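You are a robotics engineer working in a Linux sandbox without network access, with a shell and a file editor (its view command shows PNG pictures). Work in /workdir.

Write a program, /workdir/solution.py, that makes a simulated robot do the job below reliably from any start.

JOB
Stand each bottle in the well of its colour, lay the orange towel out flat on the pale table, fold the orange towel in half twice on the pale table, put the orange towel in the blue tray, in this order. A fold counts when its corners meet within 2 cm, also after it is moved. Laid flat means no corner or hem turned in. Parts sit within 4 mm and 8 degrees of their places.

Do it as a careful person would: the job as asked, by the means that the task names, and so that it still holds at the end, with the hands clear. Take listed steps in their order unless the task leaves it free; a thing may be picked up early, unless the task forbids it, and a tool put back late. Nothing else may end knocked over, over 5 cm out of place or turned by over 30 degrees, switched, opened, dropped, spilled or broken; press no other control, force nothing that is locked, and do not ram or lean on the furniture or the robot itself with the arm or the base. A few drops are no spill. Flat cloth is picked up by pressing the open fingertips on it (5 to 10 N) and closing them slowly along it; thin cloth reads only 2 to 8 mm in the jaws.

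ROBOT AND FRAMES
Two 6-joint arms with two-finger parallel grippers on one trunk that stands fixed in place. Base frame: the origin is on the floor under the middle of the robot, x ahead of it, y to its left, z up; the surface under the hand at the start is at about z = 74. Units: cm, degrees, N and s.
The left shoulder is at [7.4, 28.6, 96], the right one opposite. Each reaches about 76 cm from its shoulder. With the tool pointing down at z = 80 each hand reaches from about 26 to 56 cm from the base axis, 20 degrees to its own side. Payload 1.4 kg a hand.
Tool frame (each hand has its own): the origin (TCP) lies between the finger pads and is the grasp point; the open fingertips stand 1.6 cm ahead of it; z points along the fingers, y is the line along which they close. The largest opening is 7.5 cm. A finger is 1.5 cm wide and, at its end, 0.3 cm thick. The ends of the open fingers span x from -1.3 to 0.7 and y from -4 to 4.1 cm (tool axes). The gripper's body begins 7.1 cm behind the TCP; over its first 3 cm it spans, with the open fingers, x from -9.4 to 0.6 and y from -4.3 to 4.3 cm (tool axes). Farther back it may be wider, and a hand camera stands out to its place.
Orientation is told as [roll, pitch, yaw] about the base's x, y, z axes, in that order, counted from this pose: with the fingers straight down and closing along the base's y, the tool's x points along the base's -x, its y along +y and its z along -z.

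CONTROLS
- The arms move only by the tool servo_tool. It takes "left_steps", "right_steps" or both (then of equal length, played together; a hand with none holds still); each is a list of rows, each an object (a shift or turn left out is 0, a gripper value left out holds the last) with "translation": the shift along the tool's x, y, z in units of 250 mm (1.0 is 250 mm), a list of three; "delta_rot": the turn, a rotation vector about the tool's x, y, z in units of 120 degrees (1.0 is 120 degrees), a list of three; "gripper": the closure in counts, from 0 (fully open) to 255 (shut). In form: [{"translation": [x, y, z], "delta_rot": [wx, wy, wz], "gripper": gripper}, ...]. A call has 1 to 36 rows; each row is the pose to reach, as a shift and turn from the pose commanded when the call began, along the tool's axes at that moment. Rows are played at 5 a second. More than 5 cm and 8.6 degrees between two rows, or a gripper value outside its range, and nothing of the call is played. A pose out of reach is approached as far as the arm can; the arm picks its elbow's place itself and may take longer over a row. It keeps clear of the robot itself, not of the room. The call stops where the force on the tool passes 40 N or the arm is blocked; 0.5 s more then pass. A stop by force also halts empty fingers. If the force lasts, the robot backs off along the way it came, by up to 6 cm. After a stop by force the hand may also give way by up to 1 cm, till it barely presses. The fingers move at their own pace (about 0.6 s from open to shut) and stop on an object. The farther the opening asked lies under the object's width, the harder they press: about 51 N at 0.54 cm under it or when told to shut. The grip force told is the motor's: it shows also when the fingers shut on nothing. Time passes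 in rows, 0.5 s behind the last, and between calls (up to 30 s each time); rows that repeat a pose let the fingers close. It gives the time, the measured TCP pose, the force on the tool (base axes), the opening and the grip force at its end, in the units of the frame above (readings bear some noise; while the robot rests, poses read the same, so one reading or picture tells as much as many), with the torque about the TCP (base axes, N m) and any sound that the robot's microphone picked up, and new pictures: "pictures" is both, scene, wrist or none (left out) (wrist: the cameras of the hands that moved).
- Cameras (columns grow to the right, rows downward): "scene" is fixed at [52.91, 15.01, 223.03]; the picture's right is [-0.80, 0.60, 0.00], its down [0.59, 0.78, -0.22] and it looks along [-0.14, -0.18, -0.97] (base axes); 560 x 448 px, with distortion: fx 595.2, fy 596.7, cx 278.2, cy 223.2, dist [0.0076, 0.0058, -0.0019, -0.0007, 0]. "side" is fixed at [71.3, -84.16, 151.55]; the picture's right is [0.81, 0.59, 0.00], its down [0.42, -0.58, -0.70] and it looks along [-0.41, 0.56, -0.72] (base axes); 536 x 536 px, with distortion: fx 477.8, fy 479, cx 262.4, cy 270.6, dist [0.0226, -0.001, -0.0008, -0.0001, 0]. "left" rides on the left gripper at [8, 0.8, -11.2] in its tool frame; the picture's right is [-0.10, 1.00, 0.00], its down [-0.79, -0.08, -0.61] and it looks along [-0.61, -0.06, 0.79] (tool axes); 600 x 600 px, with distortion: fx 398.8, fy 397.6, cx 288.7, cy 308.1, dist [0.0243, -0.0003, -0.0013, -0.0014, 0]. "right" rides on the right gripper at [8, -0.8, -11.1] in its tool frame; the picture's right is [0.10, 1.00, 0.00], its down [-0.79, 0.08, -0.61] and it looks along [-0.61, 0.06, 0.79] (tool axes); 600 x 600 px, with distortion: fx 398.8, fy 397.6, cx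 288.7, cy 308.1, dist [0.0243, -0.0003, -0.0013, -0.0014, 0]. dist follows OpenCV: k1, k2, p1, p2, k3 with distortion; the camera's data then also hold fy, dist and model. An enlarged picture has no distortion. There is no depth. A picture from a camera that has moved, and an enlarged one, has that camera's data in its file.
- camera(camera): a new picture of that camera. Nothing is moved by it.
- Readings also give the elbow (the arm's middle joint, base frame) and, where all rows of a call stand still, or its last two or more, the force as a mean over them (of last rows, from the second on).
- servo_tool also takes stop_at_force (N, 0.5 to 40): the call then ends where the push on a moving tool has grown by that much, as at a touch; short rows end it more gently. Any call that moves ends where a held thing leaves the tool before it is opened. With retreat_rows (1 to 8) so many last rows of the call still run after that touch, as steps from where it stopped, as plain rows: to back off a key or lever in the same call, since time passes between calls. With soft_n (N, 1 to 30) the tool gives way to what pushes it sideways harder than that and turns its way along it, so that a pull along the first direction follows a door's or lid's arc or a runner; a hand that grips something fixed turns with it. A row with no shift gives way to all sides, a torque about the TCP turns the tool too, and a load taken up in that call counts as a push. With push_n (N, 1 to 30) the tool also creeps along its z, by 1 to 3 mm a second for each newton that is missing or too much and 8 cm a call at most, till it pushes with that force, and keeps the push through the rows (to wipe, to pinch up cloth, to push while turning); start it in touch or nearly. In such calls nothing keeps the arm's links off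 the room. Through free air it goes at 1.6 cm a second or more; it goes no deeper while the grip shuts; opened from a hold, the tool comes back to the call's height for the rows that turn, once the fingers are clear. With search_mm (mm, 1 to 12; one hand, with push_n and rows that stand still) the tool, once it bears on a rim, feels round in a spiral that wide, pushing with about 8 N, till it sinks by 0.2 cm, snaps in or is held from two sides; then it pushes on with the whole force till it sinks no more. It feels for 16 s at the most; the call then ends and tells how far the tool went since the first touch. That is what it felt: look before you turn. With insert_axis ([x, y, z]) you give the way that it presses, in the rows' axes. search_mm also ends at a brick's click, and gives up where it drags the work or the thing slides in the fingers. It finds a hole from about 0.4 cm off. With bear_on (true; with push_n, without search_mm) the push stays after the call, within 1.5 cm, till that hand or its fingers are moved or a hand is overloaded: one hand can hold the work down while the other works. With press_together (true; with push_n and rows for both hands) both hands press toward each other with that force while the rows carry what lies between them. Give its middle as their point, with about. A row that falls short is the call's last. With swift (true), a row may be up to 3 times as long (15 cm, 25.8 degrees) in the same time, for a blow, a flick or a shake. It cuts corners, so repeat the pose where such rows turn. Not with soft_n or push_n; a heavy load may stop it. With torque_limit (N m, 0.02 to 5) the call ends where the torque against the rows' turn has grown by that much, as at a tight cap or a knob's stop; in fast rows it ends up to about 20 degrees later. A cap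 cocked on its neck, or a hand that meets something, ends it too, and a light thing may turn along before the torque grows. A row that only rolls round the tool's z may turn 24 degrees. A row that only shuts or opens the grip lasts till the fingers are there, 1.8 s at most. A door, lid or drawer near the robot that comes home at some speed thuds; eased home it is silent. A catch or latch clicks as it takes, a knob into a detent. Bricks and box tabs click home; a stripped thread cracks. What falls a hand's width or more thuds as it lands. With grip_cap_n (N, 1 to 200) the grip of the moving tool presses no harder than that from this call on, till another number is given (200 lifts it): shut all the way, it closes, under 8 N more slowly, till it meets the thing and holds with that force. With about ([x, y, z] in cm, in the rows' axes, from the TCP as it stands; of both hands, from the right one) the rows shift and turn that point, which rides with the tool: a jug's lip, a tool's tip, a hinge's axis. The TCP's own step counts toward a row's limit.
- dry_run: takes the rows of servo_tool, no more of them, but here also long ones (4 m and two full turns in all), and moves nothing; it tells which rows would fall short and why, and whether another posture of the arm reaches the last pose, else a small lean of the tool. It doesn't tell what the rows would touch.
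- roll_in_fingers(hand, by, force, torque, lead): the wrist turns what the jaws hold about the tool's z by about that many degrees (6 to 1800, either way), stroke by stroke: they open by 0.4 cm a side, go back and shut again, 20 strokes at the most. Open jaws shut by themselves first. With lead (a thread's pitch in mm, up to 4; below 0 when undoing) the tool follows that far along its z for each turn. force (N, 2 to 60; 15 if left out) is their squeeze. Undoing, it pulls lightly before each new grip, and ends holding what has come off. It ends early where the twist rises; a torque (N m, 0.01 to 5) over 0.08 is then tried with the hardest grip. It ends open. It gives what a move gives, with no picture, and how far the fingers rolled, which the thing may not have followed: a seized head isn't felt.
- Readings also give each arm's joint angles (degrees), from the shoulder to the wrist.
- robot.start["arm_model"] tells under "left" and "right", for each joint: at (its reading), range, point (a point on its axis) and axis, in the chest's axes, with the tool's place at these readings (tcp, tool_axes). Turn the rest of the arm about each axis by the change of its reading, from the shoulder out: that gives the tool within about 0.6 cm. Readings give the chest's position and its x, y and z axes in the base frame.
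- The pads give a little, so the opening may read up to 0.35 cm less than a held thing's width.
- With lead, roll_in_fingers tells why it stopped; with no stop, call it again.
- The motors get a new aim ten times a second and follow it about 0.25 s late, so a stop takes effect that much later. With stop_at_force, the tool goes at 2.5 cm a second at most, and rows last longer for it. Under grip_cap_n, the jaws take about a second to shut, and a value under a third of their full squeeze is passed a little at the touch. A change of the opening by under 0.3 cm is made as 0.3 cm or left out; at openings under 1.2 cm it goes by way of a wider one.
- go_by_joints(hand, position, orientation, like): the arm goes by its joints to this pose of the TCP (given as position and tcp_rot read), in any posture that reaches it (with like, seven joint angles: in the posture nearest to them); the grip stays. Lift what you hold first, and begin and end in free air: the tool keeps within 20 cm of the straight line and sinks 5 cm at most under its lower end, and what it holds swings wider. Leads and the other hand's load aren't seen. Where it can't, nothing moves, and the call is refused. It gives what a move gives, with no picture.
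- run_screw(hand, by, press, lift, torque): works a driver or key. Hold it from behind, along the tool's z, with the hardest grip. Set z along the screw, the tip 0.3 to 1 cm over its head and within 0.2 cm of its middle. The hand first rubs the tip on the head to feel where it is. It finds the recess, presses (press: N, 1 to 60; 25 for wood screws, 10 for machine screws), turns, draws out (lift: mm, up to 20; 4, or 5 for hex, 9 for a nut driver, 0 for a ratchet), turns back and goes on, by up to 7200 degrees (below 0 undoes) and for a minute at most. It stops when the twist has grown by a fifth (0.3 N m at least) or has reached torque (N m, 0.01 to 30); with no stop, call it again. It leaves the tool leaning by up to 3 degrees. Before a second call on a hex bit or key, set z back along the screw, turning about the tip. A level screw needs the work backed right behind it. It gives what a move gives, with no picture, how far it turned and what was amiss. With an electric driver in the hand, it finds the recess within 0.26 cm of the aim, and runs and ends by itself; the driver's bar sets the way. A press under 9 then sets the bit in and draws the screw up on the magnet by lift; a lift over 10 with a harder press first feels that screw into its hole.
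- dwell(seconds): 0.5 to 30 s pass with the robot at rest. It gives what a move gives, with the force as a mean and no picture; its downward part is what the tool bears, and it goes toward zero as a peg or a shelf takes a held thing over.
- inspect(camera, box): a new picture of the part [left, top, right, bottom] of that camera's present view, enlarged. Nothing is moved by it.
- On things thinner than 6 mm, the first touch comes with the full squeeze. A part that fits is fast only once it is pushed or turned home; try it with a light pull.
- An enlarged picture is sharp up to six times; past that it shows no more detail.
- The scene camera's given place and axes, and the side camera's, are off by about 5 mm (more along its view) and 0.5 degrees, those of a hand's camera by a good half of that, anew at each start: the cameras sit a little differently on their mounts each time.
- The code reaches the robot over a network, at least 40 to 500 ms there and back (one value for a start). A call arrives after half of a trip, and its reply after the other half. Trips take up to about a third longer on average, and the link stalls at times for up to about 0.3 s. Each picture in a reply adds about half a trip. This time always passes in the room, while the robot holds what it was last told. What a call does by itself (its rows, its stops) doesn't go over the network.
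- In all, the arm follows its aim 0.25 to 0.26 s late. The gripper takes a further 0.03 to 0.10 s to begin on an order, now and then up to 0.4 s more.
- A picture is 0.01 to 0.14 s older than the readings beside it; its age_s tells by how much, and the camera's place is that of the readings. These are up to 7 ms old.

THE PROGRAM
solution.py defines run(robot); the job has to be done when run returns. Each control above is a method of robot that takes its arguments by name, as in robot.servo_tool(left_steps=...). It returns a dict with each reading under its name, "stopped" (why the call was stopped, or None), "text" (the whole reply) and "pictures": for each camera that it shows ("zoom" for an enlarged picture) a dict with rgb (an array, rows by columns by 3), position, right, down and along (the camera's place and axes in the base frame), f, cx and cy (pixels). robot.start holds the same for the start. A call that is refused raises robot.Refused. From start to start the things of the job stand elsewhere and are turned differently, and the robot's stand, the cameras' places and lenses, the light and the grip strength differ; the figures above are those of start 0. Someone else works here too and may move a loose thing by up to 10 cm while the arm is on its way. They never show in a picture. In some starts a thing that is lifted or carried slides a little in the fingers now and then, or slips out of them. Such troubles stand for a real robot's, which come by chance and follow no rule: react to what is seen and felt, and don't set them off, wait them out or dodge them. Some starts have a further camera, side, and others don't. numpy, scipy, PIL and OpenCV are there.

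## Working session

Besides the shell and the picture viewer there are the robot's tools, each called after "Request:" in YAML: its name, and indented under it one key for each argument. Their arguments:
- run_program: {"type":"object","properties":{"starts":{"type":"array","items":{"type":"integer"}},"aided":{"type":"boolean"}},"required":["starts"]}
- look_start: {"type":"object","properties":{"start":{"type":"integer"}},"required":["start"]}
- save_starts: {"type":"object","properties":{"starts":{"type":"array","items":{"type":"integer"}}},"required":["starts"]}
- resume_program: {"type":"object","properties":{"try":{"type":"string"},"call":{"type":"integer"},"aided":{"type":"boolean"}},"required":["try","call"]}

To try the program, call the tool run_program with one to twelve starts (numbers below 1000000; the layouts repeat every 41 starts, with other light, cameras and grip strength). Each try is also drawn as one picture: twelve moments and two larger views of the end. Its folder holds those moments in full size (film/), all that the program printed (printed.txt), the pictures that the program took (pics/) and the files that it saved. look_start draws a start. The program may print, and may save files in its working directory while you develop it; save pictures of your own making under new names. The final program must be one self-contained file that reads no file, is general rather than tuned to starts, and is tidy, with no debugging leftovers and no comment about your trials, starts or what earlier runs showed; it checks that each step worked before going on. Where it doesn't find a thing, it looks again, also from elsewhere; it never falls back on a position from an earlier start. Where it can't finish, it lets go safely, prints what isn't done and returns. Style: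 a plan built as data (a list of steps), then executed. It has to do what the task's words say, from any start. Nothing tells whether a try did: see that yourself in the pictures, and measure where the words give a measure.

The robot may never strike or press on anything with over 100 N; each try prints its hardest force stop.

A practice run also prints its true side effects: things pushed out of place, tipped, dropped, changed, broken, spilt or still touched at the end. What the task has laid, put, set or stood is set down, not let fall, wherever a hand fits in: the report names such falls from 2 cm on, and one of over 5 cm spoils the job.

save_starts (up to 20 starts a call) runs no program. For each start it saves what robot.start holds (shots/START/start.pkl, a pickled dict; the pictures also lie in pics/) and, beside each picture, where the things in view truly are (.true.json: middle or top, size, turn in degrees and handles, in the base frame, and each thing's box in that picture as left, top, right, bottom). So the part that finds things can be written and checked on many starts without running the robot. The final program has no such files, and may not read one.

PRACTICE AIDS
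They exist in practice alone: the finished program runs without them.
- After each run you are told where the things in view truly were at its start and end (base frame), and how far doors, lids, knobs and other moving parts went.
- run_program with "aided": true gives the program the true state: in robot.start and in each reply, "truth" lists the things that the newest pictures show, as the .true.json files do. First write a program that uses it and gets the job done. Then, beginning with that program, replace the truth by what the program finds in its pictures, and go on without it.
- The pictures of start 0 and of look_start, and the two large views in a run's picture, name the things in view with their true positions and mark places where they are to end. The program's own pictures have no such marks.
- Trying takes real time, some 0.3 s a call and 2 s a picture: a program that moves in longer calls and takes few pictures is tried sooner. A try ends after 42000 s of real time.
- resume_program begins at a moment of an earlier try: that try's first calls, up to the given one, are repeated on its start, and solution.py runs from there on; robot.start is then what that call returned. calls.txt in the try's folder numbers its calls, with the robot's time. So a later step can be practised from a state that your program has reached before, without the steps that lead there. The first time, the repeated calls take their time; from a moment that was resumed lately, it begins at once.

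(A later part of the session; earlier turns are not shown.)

View /workdir/viz/a.jpg

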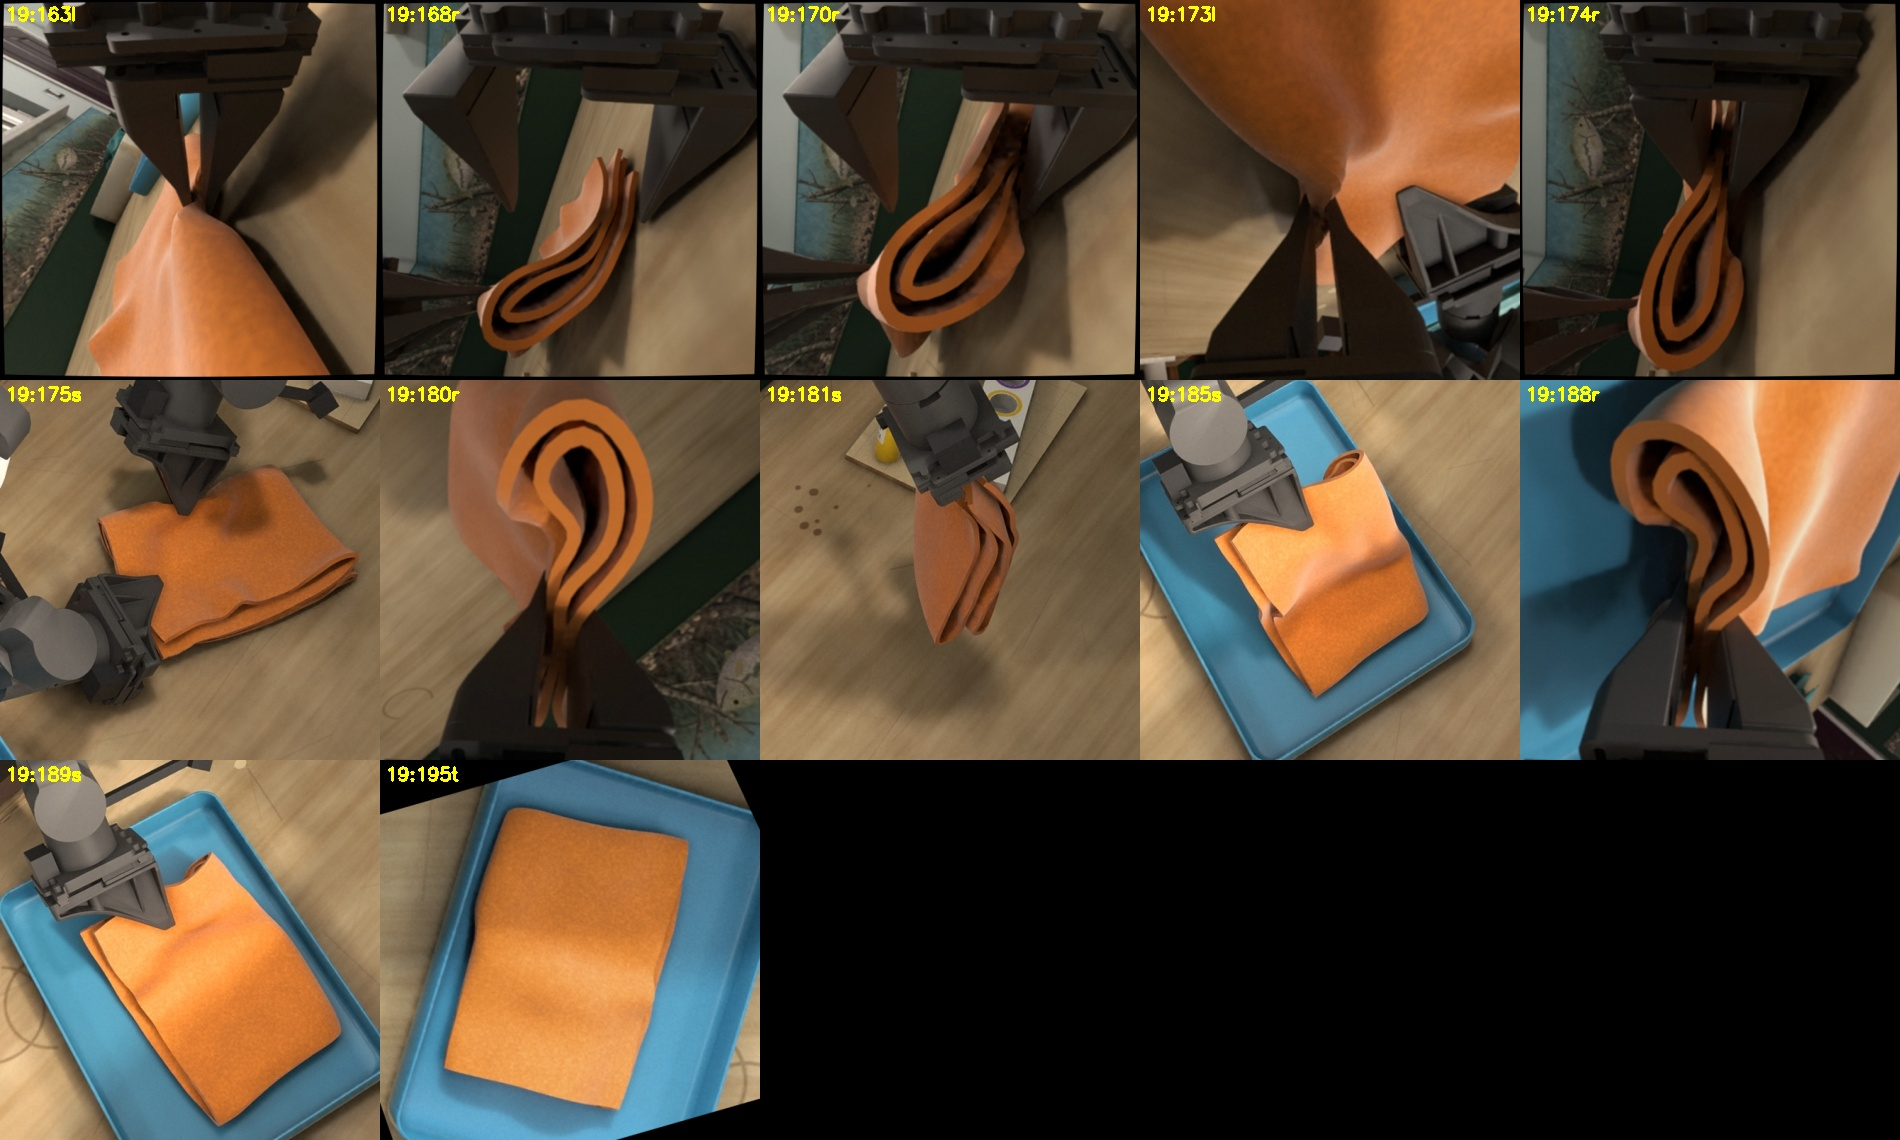

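```bash
cd /workdir; sed -n '/^class View/,/^class Arm/p' src/p1_base.py | head -90; cat > dev/z3.py <<'E'
# section of the lifted packet in the plane 2 cm ahead of the lower fingertip
import sys,os;sys.path.insert(0,'/workdir/dev');os.chdir('/tmp')
from v import *
from sol import *
I=[];N=[]
for a in sys.argv[1:]:
    r,n=a.split('/');v=[v for v in views(r) if v.n==int(n)][0]
    T=v.tools['right'];T=Pose(*T);low=placed(T,FINGERTIP)-3.75*to_upper_finger(T.R);f=unit(T.R[:,2]*[1,1,0]);l=np.cross(UP,f)
    y,z=np.meshgrid(np.arange(-8,10,.04),np.arange(13,-1,-.04))
    P=at_height(low+2*f,74)+y[...,None]*l+z[...,None]*UP;px=v.pixel(P.reshape(-1,3)).reshape(*y.shape,2).astype(np.float32)
    im=cv2.remap(v.rgb,px[...,0],px[...,1],1)
    for k in range(0,450,50): im[:,k]=im[:,k]//2+100
    for k in range(25,350,50): im[k]=im[k]//2+100
    im[:,200]=im[325]=(0,255,255)
    L=placed(Pose(*v.tools['left']),FINGERTIP)-at_height(low+2*f,74);print(a,'low z',low[2]-74,'lifter',L@f,L@l,L[2])
    I.append(im);N.append(a)
cv2.imwrite('/workdir/viz/a.jpg',np.hstack(I)[...,::-1])
E
grep -n "^\[16[5-9]" runs/061_start7/log.txt | cut -c1-150; python3 dev/z3.py 061_start2/182 061_start19/168 061_start7/166
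```

```text
class View:
    """A picture freed of distortion, with the pose of its camera."""

    def __init__(self, rgb, K, pose):
        self.rgb, self.K, self.pose = rgb, K, pose
        self.balance = np.ones(3)

    @classmethod
    def of(cls, picture):
        K = np.array([[picture["f"], 0, picture["cx"]],
                      [0, picture.get("fy", picture["f"]), picture["cy"]], [0, 0, 1]], float)
        rgb = np.ascontiguousarray(picture["rgb"], np.uint8)
        if picture.get("dist") is not None:
            rgb = cv2.undistort(rgb, K, np.array(picture["dist"], float))
        axes = np.array([picture[k] for k in ("right", "down", "along")], float).T
        return cls(rgb, K, Pose(np.array(picture["position"], float), axes))

    def pixel(self, points):
        seen = local(self.pose, np.asarray(points, float)) @ self.K.T
        return seen[..., :2] / np.maximum(seen[..., 2:], 1e-3)

    def ray(self, pixels):
        return at_height(pixels, 1) @ np.linalg.inv(self.K).T @ self.pose.R.T

    def point(self, pixels, z):
        ray = self.ray(pixels)
        return self.pose.p + ray * (z - self.pose.p[2]) / np.minimum(ray[..., 2:], -1e-3)

    def table_points(self):
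        return self.point(np.indices(self.rgb.shape[1::-1]).T, TABLE_Z)

    def shows(self, points, border=0):
        px = self.pixel(points)
        return np.all((px >= border) & (px < np.array(self.rgb.shape[1::-1]) - 1 - border), -1)

    def from_above(self, image, grid, z=TABLE_Z):
        """The image, as it falls on a grid at height z."""
        H = self.K @ self.pose.R.T @ np.c_[[0, grid.step, 0], [grid.step, 0, 0],
                                           grid.point([0, 0], z) - self.pose.p]
        flat = cv2.warpPerspective(image, H, grid.shape[::-1],
                                   flags=cv2.INTER_LINEAR | cv2.WARP_INVERSE_MAP)
        rows, columns = np.ogrid[:grid.shape[0], :grid.shape[1]]
        flat[H[2, 0] * columns + H[2, 1] * rows + H[2, 2] < 1] = 0
        return flat


def sample(image, pixels):
    pixels = np.asarray(pixels, np.float32)
    flat = pixels.reshape(-1, pixels.shape[-2] if pixels.ndim > 1 else 1, 2)
    values = cv2.remap(np.asarray(image, np.float32), flat, None, cv2.INTER_LINEAR)
    return values.reshape(pixels.shape[:-1] + image.shape[2:])


def blurred(image, sigma):
    return cv2.GaussianBlur(np.asarray(image, np.float32), (0, 0), sigma)


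def morph(mask, operation, radius):
    disc = cv2.getStructuringElement(cv2.MORPH_ELLIPSE, (2 * radius + 1,) * 2)
    return cv2.morphologyEx(mask.astype(np.uint8), operation, disc) > 0


def hull_mask(shape, pixels):
    mask = np.zeros(shape[:2], np.uint8)
    corners = np.round(np.clip(pixels, -9000, 9000)).astype(np.int32).reshape(-1, 2)
    return cv2.fillConvexPoly(mask, cv2.convexHull(corners), 1) > 0


def patches(mask, least=1):
    """The connected parts of a mask with at least so many pixels, the largest first."""
    count, labels, stats, _ = cv2.connectedComponentsWithStats(mask.astype(np.uint8))
    areas = stats[:, cv2.CC_STAT_AREA]
    return [labels == k for k in 1 + np.argsort(-areas[1:count])[:12] if areas[k] >= least]


# ---------------------------------------------------------------- the robot

OUT_OF_REACH = "out of reach"


class Rig:
    """The robot's controls in terms of true poses and calibrated views."""

    def __init__(self, robot):
        self.robot = robot
        self.arms = {hand: Arm(hand, robot.start) for hand in HANDS}
        self.scene = View.of(robot.start["pictures"]["scene"])
        self.balance = {camera: np.ones(3) for camera in ("scene", *HANDS)}

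    def call(self, control, **arguments):
302:[165 323s]    mv r tip [ 41.88 -19.66  78.35] err [ 0.09  0.09 -0.11] 0.46 F [-0.4 -0.3  0.9] w 7.5   
303:[167 325s]    mv r tip [ 44.38 -14.33  78.3 ] err [-0.08  0.25 -0.17] 0.35 F [ 0.  -0.7  1.3] w 7.5   
304:[168 325s]   carry [('l', array([41.08, -9.65, 77.5 ]), array([0., 0., 0.]))] 2.12
305:[169 327s]    mv l tip [41.1  -9.58 77.72] err [0.01 0.07 0.21] 0.33 F [ 0.9 -0.2  0.1] w 0.53   
061_start2/182 low z 0.949086561095811 lifter 8.403002227246365 4.343641879677132 7.259268377836946
061_start19/168 low z 0.6060069777307433 lifter 7.939247111202981 3.791223132661491 7.417335309216213
061_start7/166 low z 0.793269646293254 lifter 7.523146328833666 4.150805937985615 8.263307393032946
```

View /workdir/viz/a.jpg

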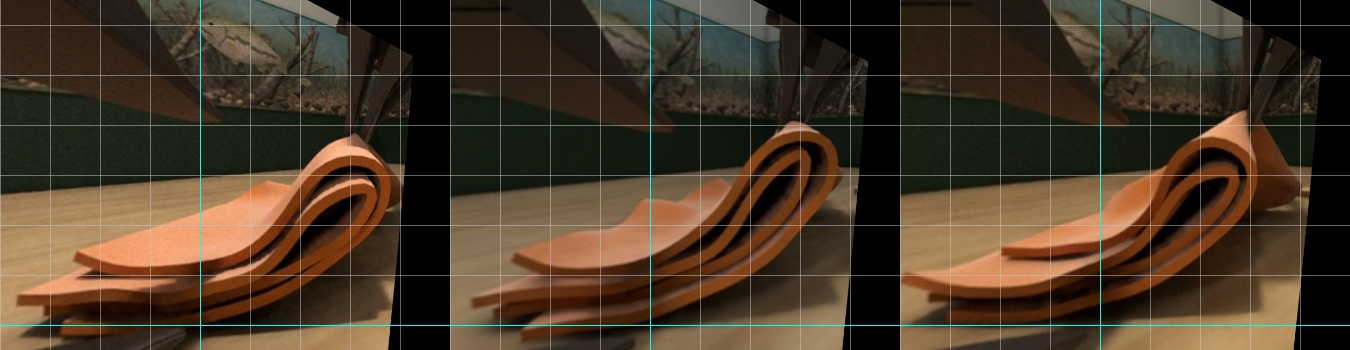

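```bash
cd /workdir; echo ...
```

```text
...
```

```bash
cd /workdir; for r in 04 05 060; do python3 dev/g.py $r 2>&1 | awk '/_start/{n=$0;next} /half/{if(n!=l)print n,$0;l=n}' | cut -c1-100; done; python3 dev/x4.py 061 'fold the towel in half' 3 520
```

```text
040_start14    63 half L (-17.4  -4.0 z 2.1) R ( 20.5   6.5 z 0.2)
040_start19    63 half L (-17.0 -16.9 z 0.5) R (-26.3  -7.4 z 1.0)
040_start2    68 half L ( 23.7  15.4 z 0.0) R ( 29.3  16.2 z 0.0)
040_start25    54 half L ( -9.8 -10.2 z 0.3) R (-20.1   0.8 z 1.4)
041_start25    5 half L ( -0.9  -0.6 z 2.3) R ( -0.6   0.4 z 0.6)
050_start12    140 half L ( -1.5   0.9 z 1.7) R (  0.5   2.3 z 0.5)
050_start16    101 half L ( -1.0  -0.4 z 2.4) R (  0.2   1.6 z 0.6)
050_start19    152 half L ( -0.4   0.1 z 0.5) R ( -0.1   0.2 z 0.8)
050_start23    100 half L (  0.1  -0.2 z 1.4) R ( -0.0   1.4 z 0.8)
050_start25    54 half L (-13.0 -10.3 z 1.1) R (-18.6  -1.8 z 1.0)
050_start27    163 half L ( -1.3   0.7 z 0.0) R ( -0.8   0.6 z 0.6)
050_start7    101 half L (  0.2   0.2 z 1.3) R ( -0.2   1.8 z 1.8)
055_start1    102 half L ( -1.1  -1.1 z 2.0) R ( -0.3   1.7 z 1.1)
055_start10    100 half L ( -2.2   0.7 z 2.1) R ( -0.2   2.5 z 0.7)
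055_start11    79 half L ( 16.2 -10.3 z 0.6) R (-19.3  -7.6 z 0.9)
055_start3    102 half L ( -0.9   2.4 z 1.7) R (  2.0   3.0 z 0.4)
055_start4    152 half L ( -0.8   0.9 z 2.2) R ( -0.0   1.4 z 0.7)
055_start5    112 half L ( -1.4   0.4 z 2.2) R (  1.3   1.8 z 1.3)
055_start6    61 half L (-22.6  -0.2 z 2.0) R (-25.0  -5.0 z 1.8)
055_start8    151 half L ( -6.3 -23.6 z 0.6) R (  1.3  35.4 z 0.2)
055_start9    81 half L (-10.0 -12.7 z 0.1) R ( -5.1  31.4 z 3.5)
056_start0    107 half L ( 29.6 -17.4 z 0.4) R (  6.7 -41.8 z 1.8)
056_start1    117 half L ( 25.1   4.9 z 0.9) R ( 24.7  -6.2 z 0.1)
056_start10    86 half L ( 14.7 -40.3 z 0.0) R ( -0.0 -43.3 z 0.1)
056_start11    129 half L ( -0.5   0.9 z 1.3) R (  1.1   1.6 z 0.0)
056_start4    173 half L (  0.9   0.5 z 0.0) R ( -0.1   0.7 z 0.6)
056_start6    140 half L (  9.4 -21.9 z 1.2) R (  8.9 -22.9 z 1.4)
056_start8    109 half L (-22.4  -6.5 z 2.0) R (-18.5  20.5 z 1.6)
056_start9    140 half L (-14.2  34.3 z 1.3) R ( -4.2  40.3 z 1.9)
057_start10    33 half L (  0.6   1.3 z 0.6) R (  1.4   1.4 z 0.0)
058_start10    33 half L (  0.6  -0.1 z 0.6) R ( -0.5  -0.2 z 0.5)
059_start12    64 half L (-14.3  -7.2 z 0.6) R (-34.0  -3.2 z 1.5)
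059_start13    101 half L (  0.5   0.3 z 0.6) R (  0.5   0.5 z 0.2)
059_start14    119 half L ( -0.4   1.2 z 0.4) R (  0.6   0.8 z 0.4)
059_start17    203 half L ( 11.9  34.8 z 0.1) R (  7.8  24.8 z 0.1)
059_start2    166 half L (  0.8  -0.1 z 0.9) R (  0.9  -0.0 z 0.5)
059_start7    99 half L (  0.3   0.0 z 1.0) R ( -0.4   0.2 z 0.6)
060_start12    107 half L (-25.1  -0.1 z 1.5) R (-12.8 -16.1 z 0.0)
060_start19    72 half L (-27.3   1.3 z 0.6) R (-19.2 -16.1 z 2.8)
060_start7    121 half L (  0.2   0.4 z 0.8) R (  0.7   0.4 z 0.5)
```

View /workdir/viz/a.jpg

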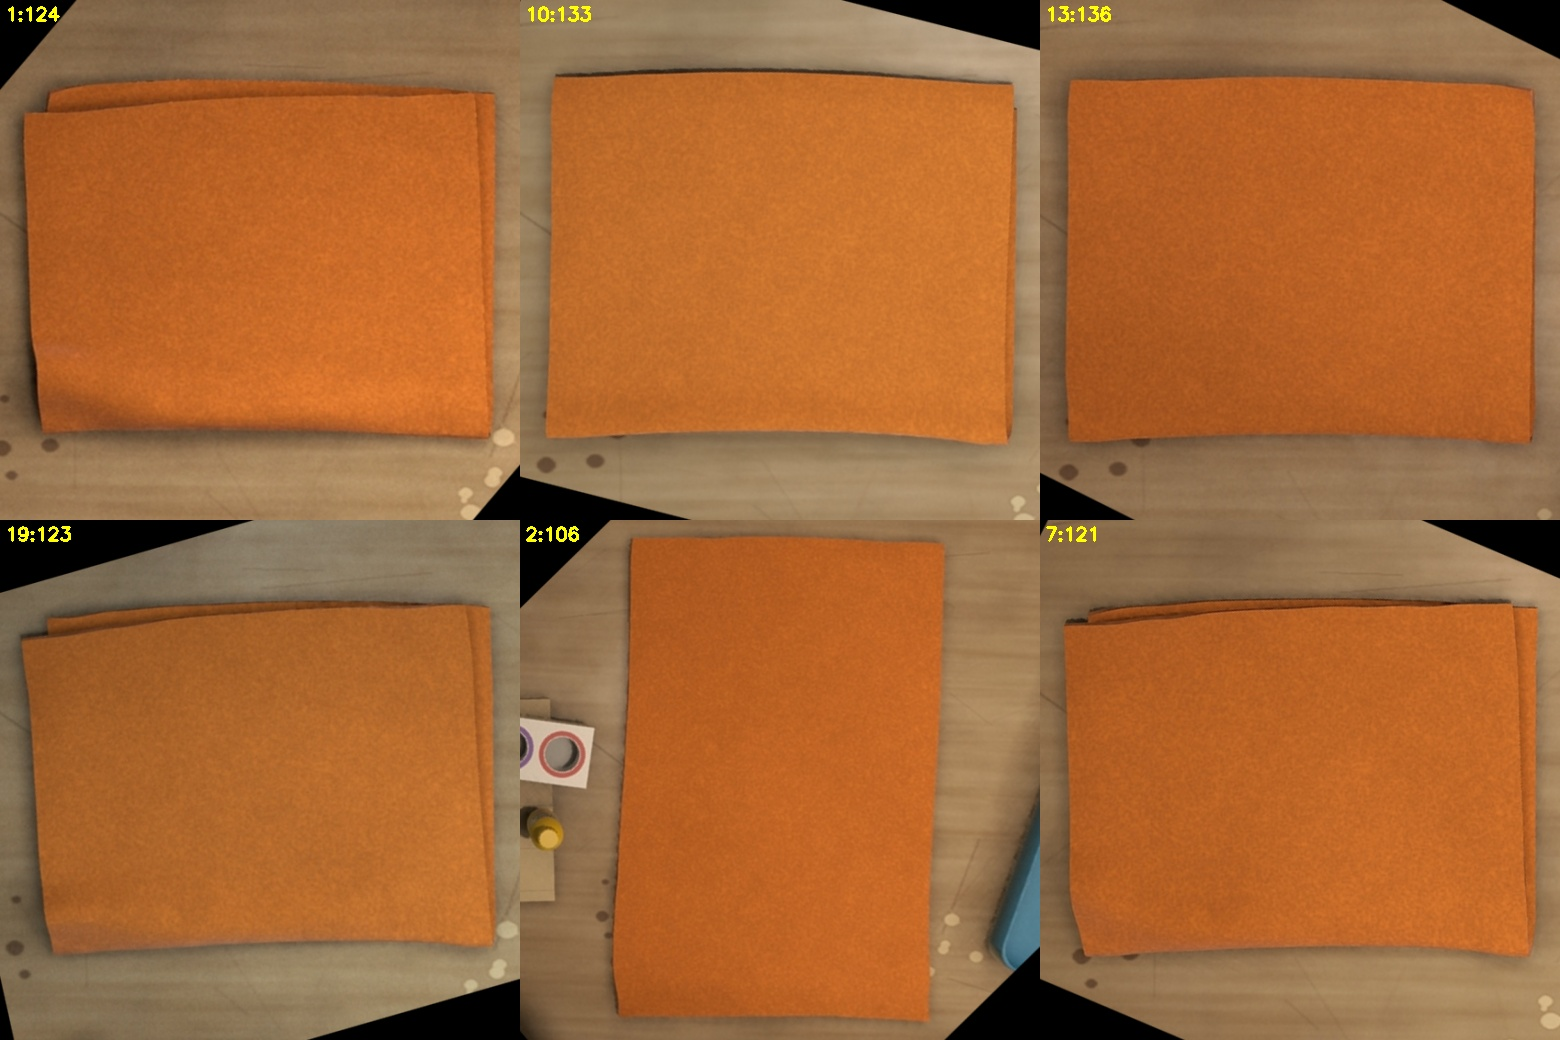

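```bash
cd /workdir; for s in 1 19 2 7 10 13; do echo == $s; sed -n '/take middle/,/STEP turn/p' runs/061_start$s/log.txt | grep -E "take middle|pinned|carry|TRUE" | sed -E 's/array|np.float64//g; s/ +/ /g; s/gaps.*//' | awk '/carry/{n++; if(n!=5&&n!=7)next} /TRUE/{m++; if(m==1)next} {print}' | cut -c1-170; done; python3 dev/x5.py 061_start1,061_start19,061_start10,061_start13 'pinned' 0 12 6 320
```

```text
== 1
[97 198s] take middle 0.67 [ 43.29 -14.02 74. ] {'left': ((-101.0), ([-0.06, -0.3 , -0.95])), 'right': ((79.0), ([ 0.02, 0.1 , -0.99]))}
[109 219s] pinned {'left': ([ 0.19, 11.86, 0.51]), 'right': ([ 0.09, -12.59, 0.29])}
[114 225s] TRUE [ 62.6 -29.6 76.3 60.8 -0.5 75.9 61.2 1. 77.7 63.1 -28.2 77.1] top 98.2 open 0.1 
[114 225s] carry [('l', ([47. , -2.07, 89.3 ]), ([0., 0., 0.])), ('r', ([ 47. , -26.93, 89.3 ]), ([15., -0., 15.]))] 0.79
[116 229s] TRUE [ 56.9 -29.6 74.6 57.5 -0.5 75. 56.3 1.1 74.7 57.2 -28.2 74.9] top 90.3 open 0.29 
[116 229s] carry [('l', ([33. , -2.07, 76. ]), ([ -0., -0., -15.])), ('r', ([ 33. , -26.93, 76. ]), ([15., -0., 0.]))] 0.55
[118 232s] TRUE [ 53.2 -29.1 74.6 53.1 0.1 75.2 51.7 1.6 74.7 53.3 -27.7 74.9] top 78.0 open 0.49 
[124 243s] TRUE [ 53.2 -29.1 74.6 53.1 0.1 75.2 51.7 1.6 74.7 53.3 -27.7 74.9] top 76.8 open 0.52 
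== 19
[98 180s] take middle 0.42 [43.45 -2.32 74. ] {'left': ((81.0), ([-0.03, -0.21, -0.98])), 'right': ((81.0), ([ 0., 0., -1.]))}
[108 197s] pinned {'left': ([ 0.09, 11.94, 0.19]), 'right': ([ 0.01, -12.89, 0.52])}
[113 202s] TRUE [ 61.3 -19.3 75.9 60.7 9.9 75.9 63.5 11.7 77.9 63.7 -17.8 76.8] top 98.1 open 0.12 
[113 202s] carry [('l', ([47. , 8.66, 89.3 ]), ([ -0., 0., -15.])), ('r', ([ 47. , -16.66, 89.3 ]), ([0., 0., 0.]))] 0.57
[115 206s] TRUE [ 57.1 -19.7 74.3 57.7 9.7 74.3 56.7 11.5 75.1 57.6 -17.9 74.9] top 90.3 open 0.31 
[115 206s] carry [('l', ([33. , 8.66, 76. ]), ([ -0., -0., -30.])), ('r', ([ 33. , -16.66, 76. ]), ([0., 0., 0.]))] 1.09
[117 208s] TRUE [ 52.3 -19. 74.3 51.9 10.5 74.3 50.6 12.2 75.2 52.6 -17.3 74.9] top 78.0 open 0.48 
[123 217s] TRUE [ 52.3 -19. 74.3 51.9 10.5 74.3 50.6 12.2 75.2 52.6 -17.3 74.9] top 76.2 open 0.51 
== 2
[106 196s] take middle 0.65 [ 42.83 -14.93 74. ] {'left': ((-102.0), ([-0.07, -0.3 , -0.95])), 'right': ((78.0), ([ 0.02, 0.1 , -0.99]))}
[118 214s] pinned {'left': ([ 0.31, 11.8 , 0.53]), 'right': ([ 0.19, -12.31, 0.29])}
[123 219s] TRUE [ 62.3 -31.3 75.4 63.2 -2. 75.7 66.1 -0.1 77.7 63.7 -29.4 75.4] top 97.6 open 0.1 
[123 219s] carry [('l', ([50.09, -4.59, 89.3 ]), ([0., 0., 0.])), ('r', ([ 46.64, -29.09, 89.3 ]), ([15., 0., 15.]))] 0.92
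[125 223s] TRUE [ 58.1 -31. 74.3 61.3 -1.6 74.5 60.5 0.4 74.7 59.2 -29.1 74.8] top 90.0 open 0.31 
[125 223s] carry [('l', ([36.22, -2.64, 76. ]), ([ 0., -0., -15.])), ('r', ([ 32.78, -27.14, 76. ]), ([15., -0., -0.]))] 0.61
[127 226s] TRUE [ 53.4 -30.9 74.3 56.9 -1.5 74.6 56. 0.5 74.8 54.5 -29.1 74.8] top 77.9 open 0.51 
[133 234s] TRUE [ 53.3 -30.9 74.3 56.9 -1.5 74.6 56. 0.5 74.7 54.5 -29.1 74.8] top 75.9 open 0.53 
== 7
[96 196s] take middle 0.8 [ 43.16 -12.37 74. ] {'left': ((-102.0), ([-0.04, -0.2 , -0.98])), 'right': ((78.0), ([ 0.04, 0.2 , -0.98]))}
[106 215s] pinned {'left': ([ 0.3 , 12.26, 0.04]), 'right': ([ 0.14, -12.27, 0.51])}
[111 222s] TRUE [ 61.1 -26.8 75.7 61.7 2.4 76.8 62.9 4.2 77.9 63. -25.2 76.1] top 98.2 open 0.09 
[111 222s] carry [('l', ([47. , 0.05, 89.3 ]), ([0., 0., 0.])), ('r', ([ 47. , -25.05, 89.3 ]), ([15., -0., 15.]))] 0.8
[113 226s] TRUE [ 57.5 -26.6 74.3 56.7 2.9 74.7 56.2 4.3 75. 58.1 -24.9 74.8] top 90.1 open 0.3 
[113 226s] carry [('l', ([33. , 0.05, 76. ]), ([ -0., -0., -15.])), ('r', ([ 33. , -25.05, 76. ]), ([15., -0., 0.]))] 0.56
[115 229s] TRUE [ 52.8 -27. 74.3 52.3 2.5 75. 51.6 4. 75.1 53.1 -25.3 74.8] top 78.4 open 0.5 
[121 239s] TRUE [ 52.8 -27. 74.3 52.3 2.5 75. 51.6 4. 75.1 53.1 -25.3 74.8] top 75.9 open 0.53 
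== 10
[107 219s] take middle 0.58 [ 43.29 -12.35 74. ] {'left': ((-102.0), ([-0.04, -0.2 , -0.98])), 'right': ((78.0), ([ 0.04, 0.2 , -0.98]))}
[118 237s] pinned {'left': ([ 0.2 , 12.26, 0.37]), 'right': ([ 0.19, -12.42, 0.32])}
[123 243s] TRUE [ 63.6 -27.2 76.3 62.7 1.5 76.5 63.7 2. 76.3 64. -27.5 76.8] top 98.3 open 0.09 
[123 243s] carry [('l', ([47. , 0.58, 89.3 ]), ([0., 0., 0.])), ('r', ([ 47. , -24.58, 89.3 ]), ([15., -0., 15.]))] 0.81
[125 247s] TRUE [ 56.9 -27.7 74.6 57.6 1.6 74.3 58.8 2. 74.5 58.4 -27.5 74.3] top 90.5 open 0.3 
[125 247s] carry [('l', ([33. , 0.58, 76. ]), ([ -0., -0., -15.])), ('r', ([ 33. , -24.58, 76. ]), ([15., -0., 0.]))] 0.56
[127 250s] TRUE [ 52.4 -27.8 74.6 53.5 1.7 74.3 54.8 2. 74.5 53.9 -27.7 74.6] top 77.7 open 0.5 
[133 260s] TRUE [ 52.4 -27.8 74.5 53.5 1.7 74.3 54.8 2. 74.5 53.9 -27.7 74.5] top 76.1 open 0.51 
== 13
[110 212s] take middle 0.57 [ 43.31 -10.82 74. ] {'left': ((-99.0), ([-0.03, -0.21, -0.98])), 'right': ((81.0), ([ 0.03, 0.21, -0.98]))}
[121 230s] pinned {'left': ([ 0.15, 12.21, 0.78]), 'right': ([ 0.08, -12.23, 0.25])}
[126 236s] TRUE [ 61.7 -27.2 76.3 61.5 1.5 76.2 64.4 1.7 76.1 66.9 -27.2 77.7] top 98.3 open 0.11 
[126 236s] carry [('l', ([47. , 0.55, 89.3 ]), ([0., 0., 0.])), ('r', ([ 47. , -24.55, 89.3 ]), ([15., -0., 15.]))] 0.81
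[128 240s] TRUE [ 58.6 -27.4 74.3 59. 2. 74.3 60. 1.8 74.9 58.8 -27.1 75.7] top 90.4 open 0.31 
[128 240s] carry [('l', ([33. , 0.55, 76. ]), ([ -0., -0., -15.])), ('r', ([ 33. , -24.55, 76. ]), ([15., -0., 0.]))] 0.56
[130 243s] TRUE [ 54.1 -26.9 74.3 54. 2.6 74.3 54.6 2.6 75.1 53.9 -26.7 75.8] top 77.5 open 0.49 
[136 252s] TRUE [ 54.1 -26.9 74.3 54. 2.6 74.3 54.7 2.5 75.1 53.9 -26.7 75.8] top 75.8 open 0.51 
24
```

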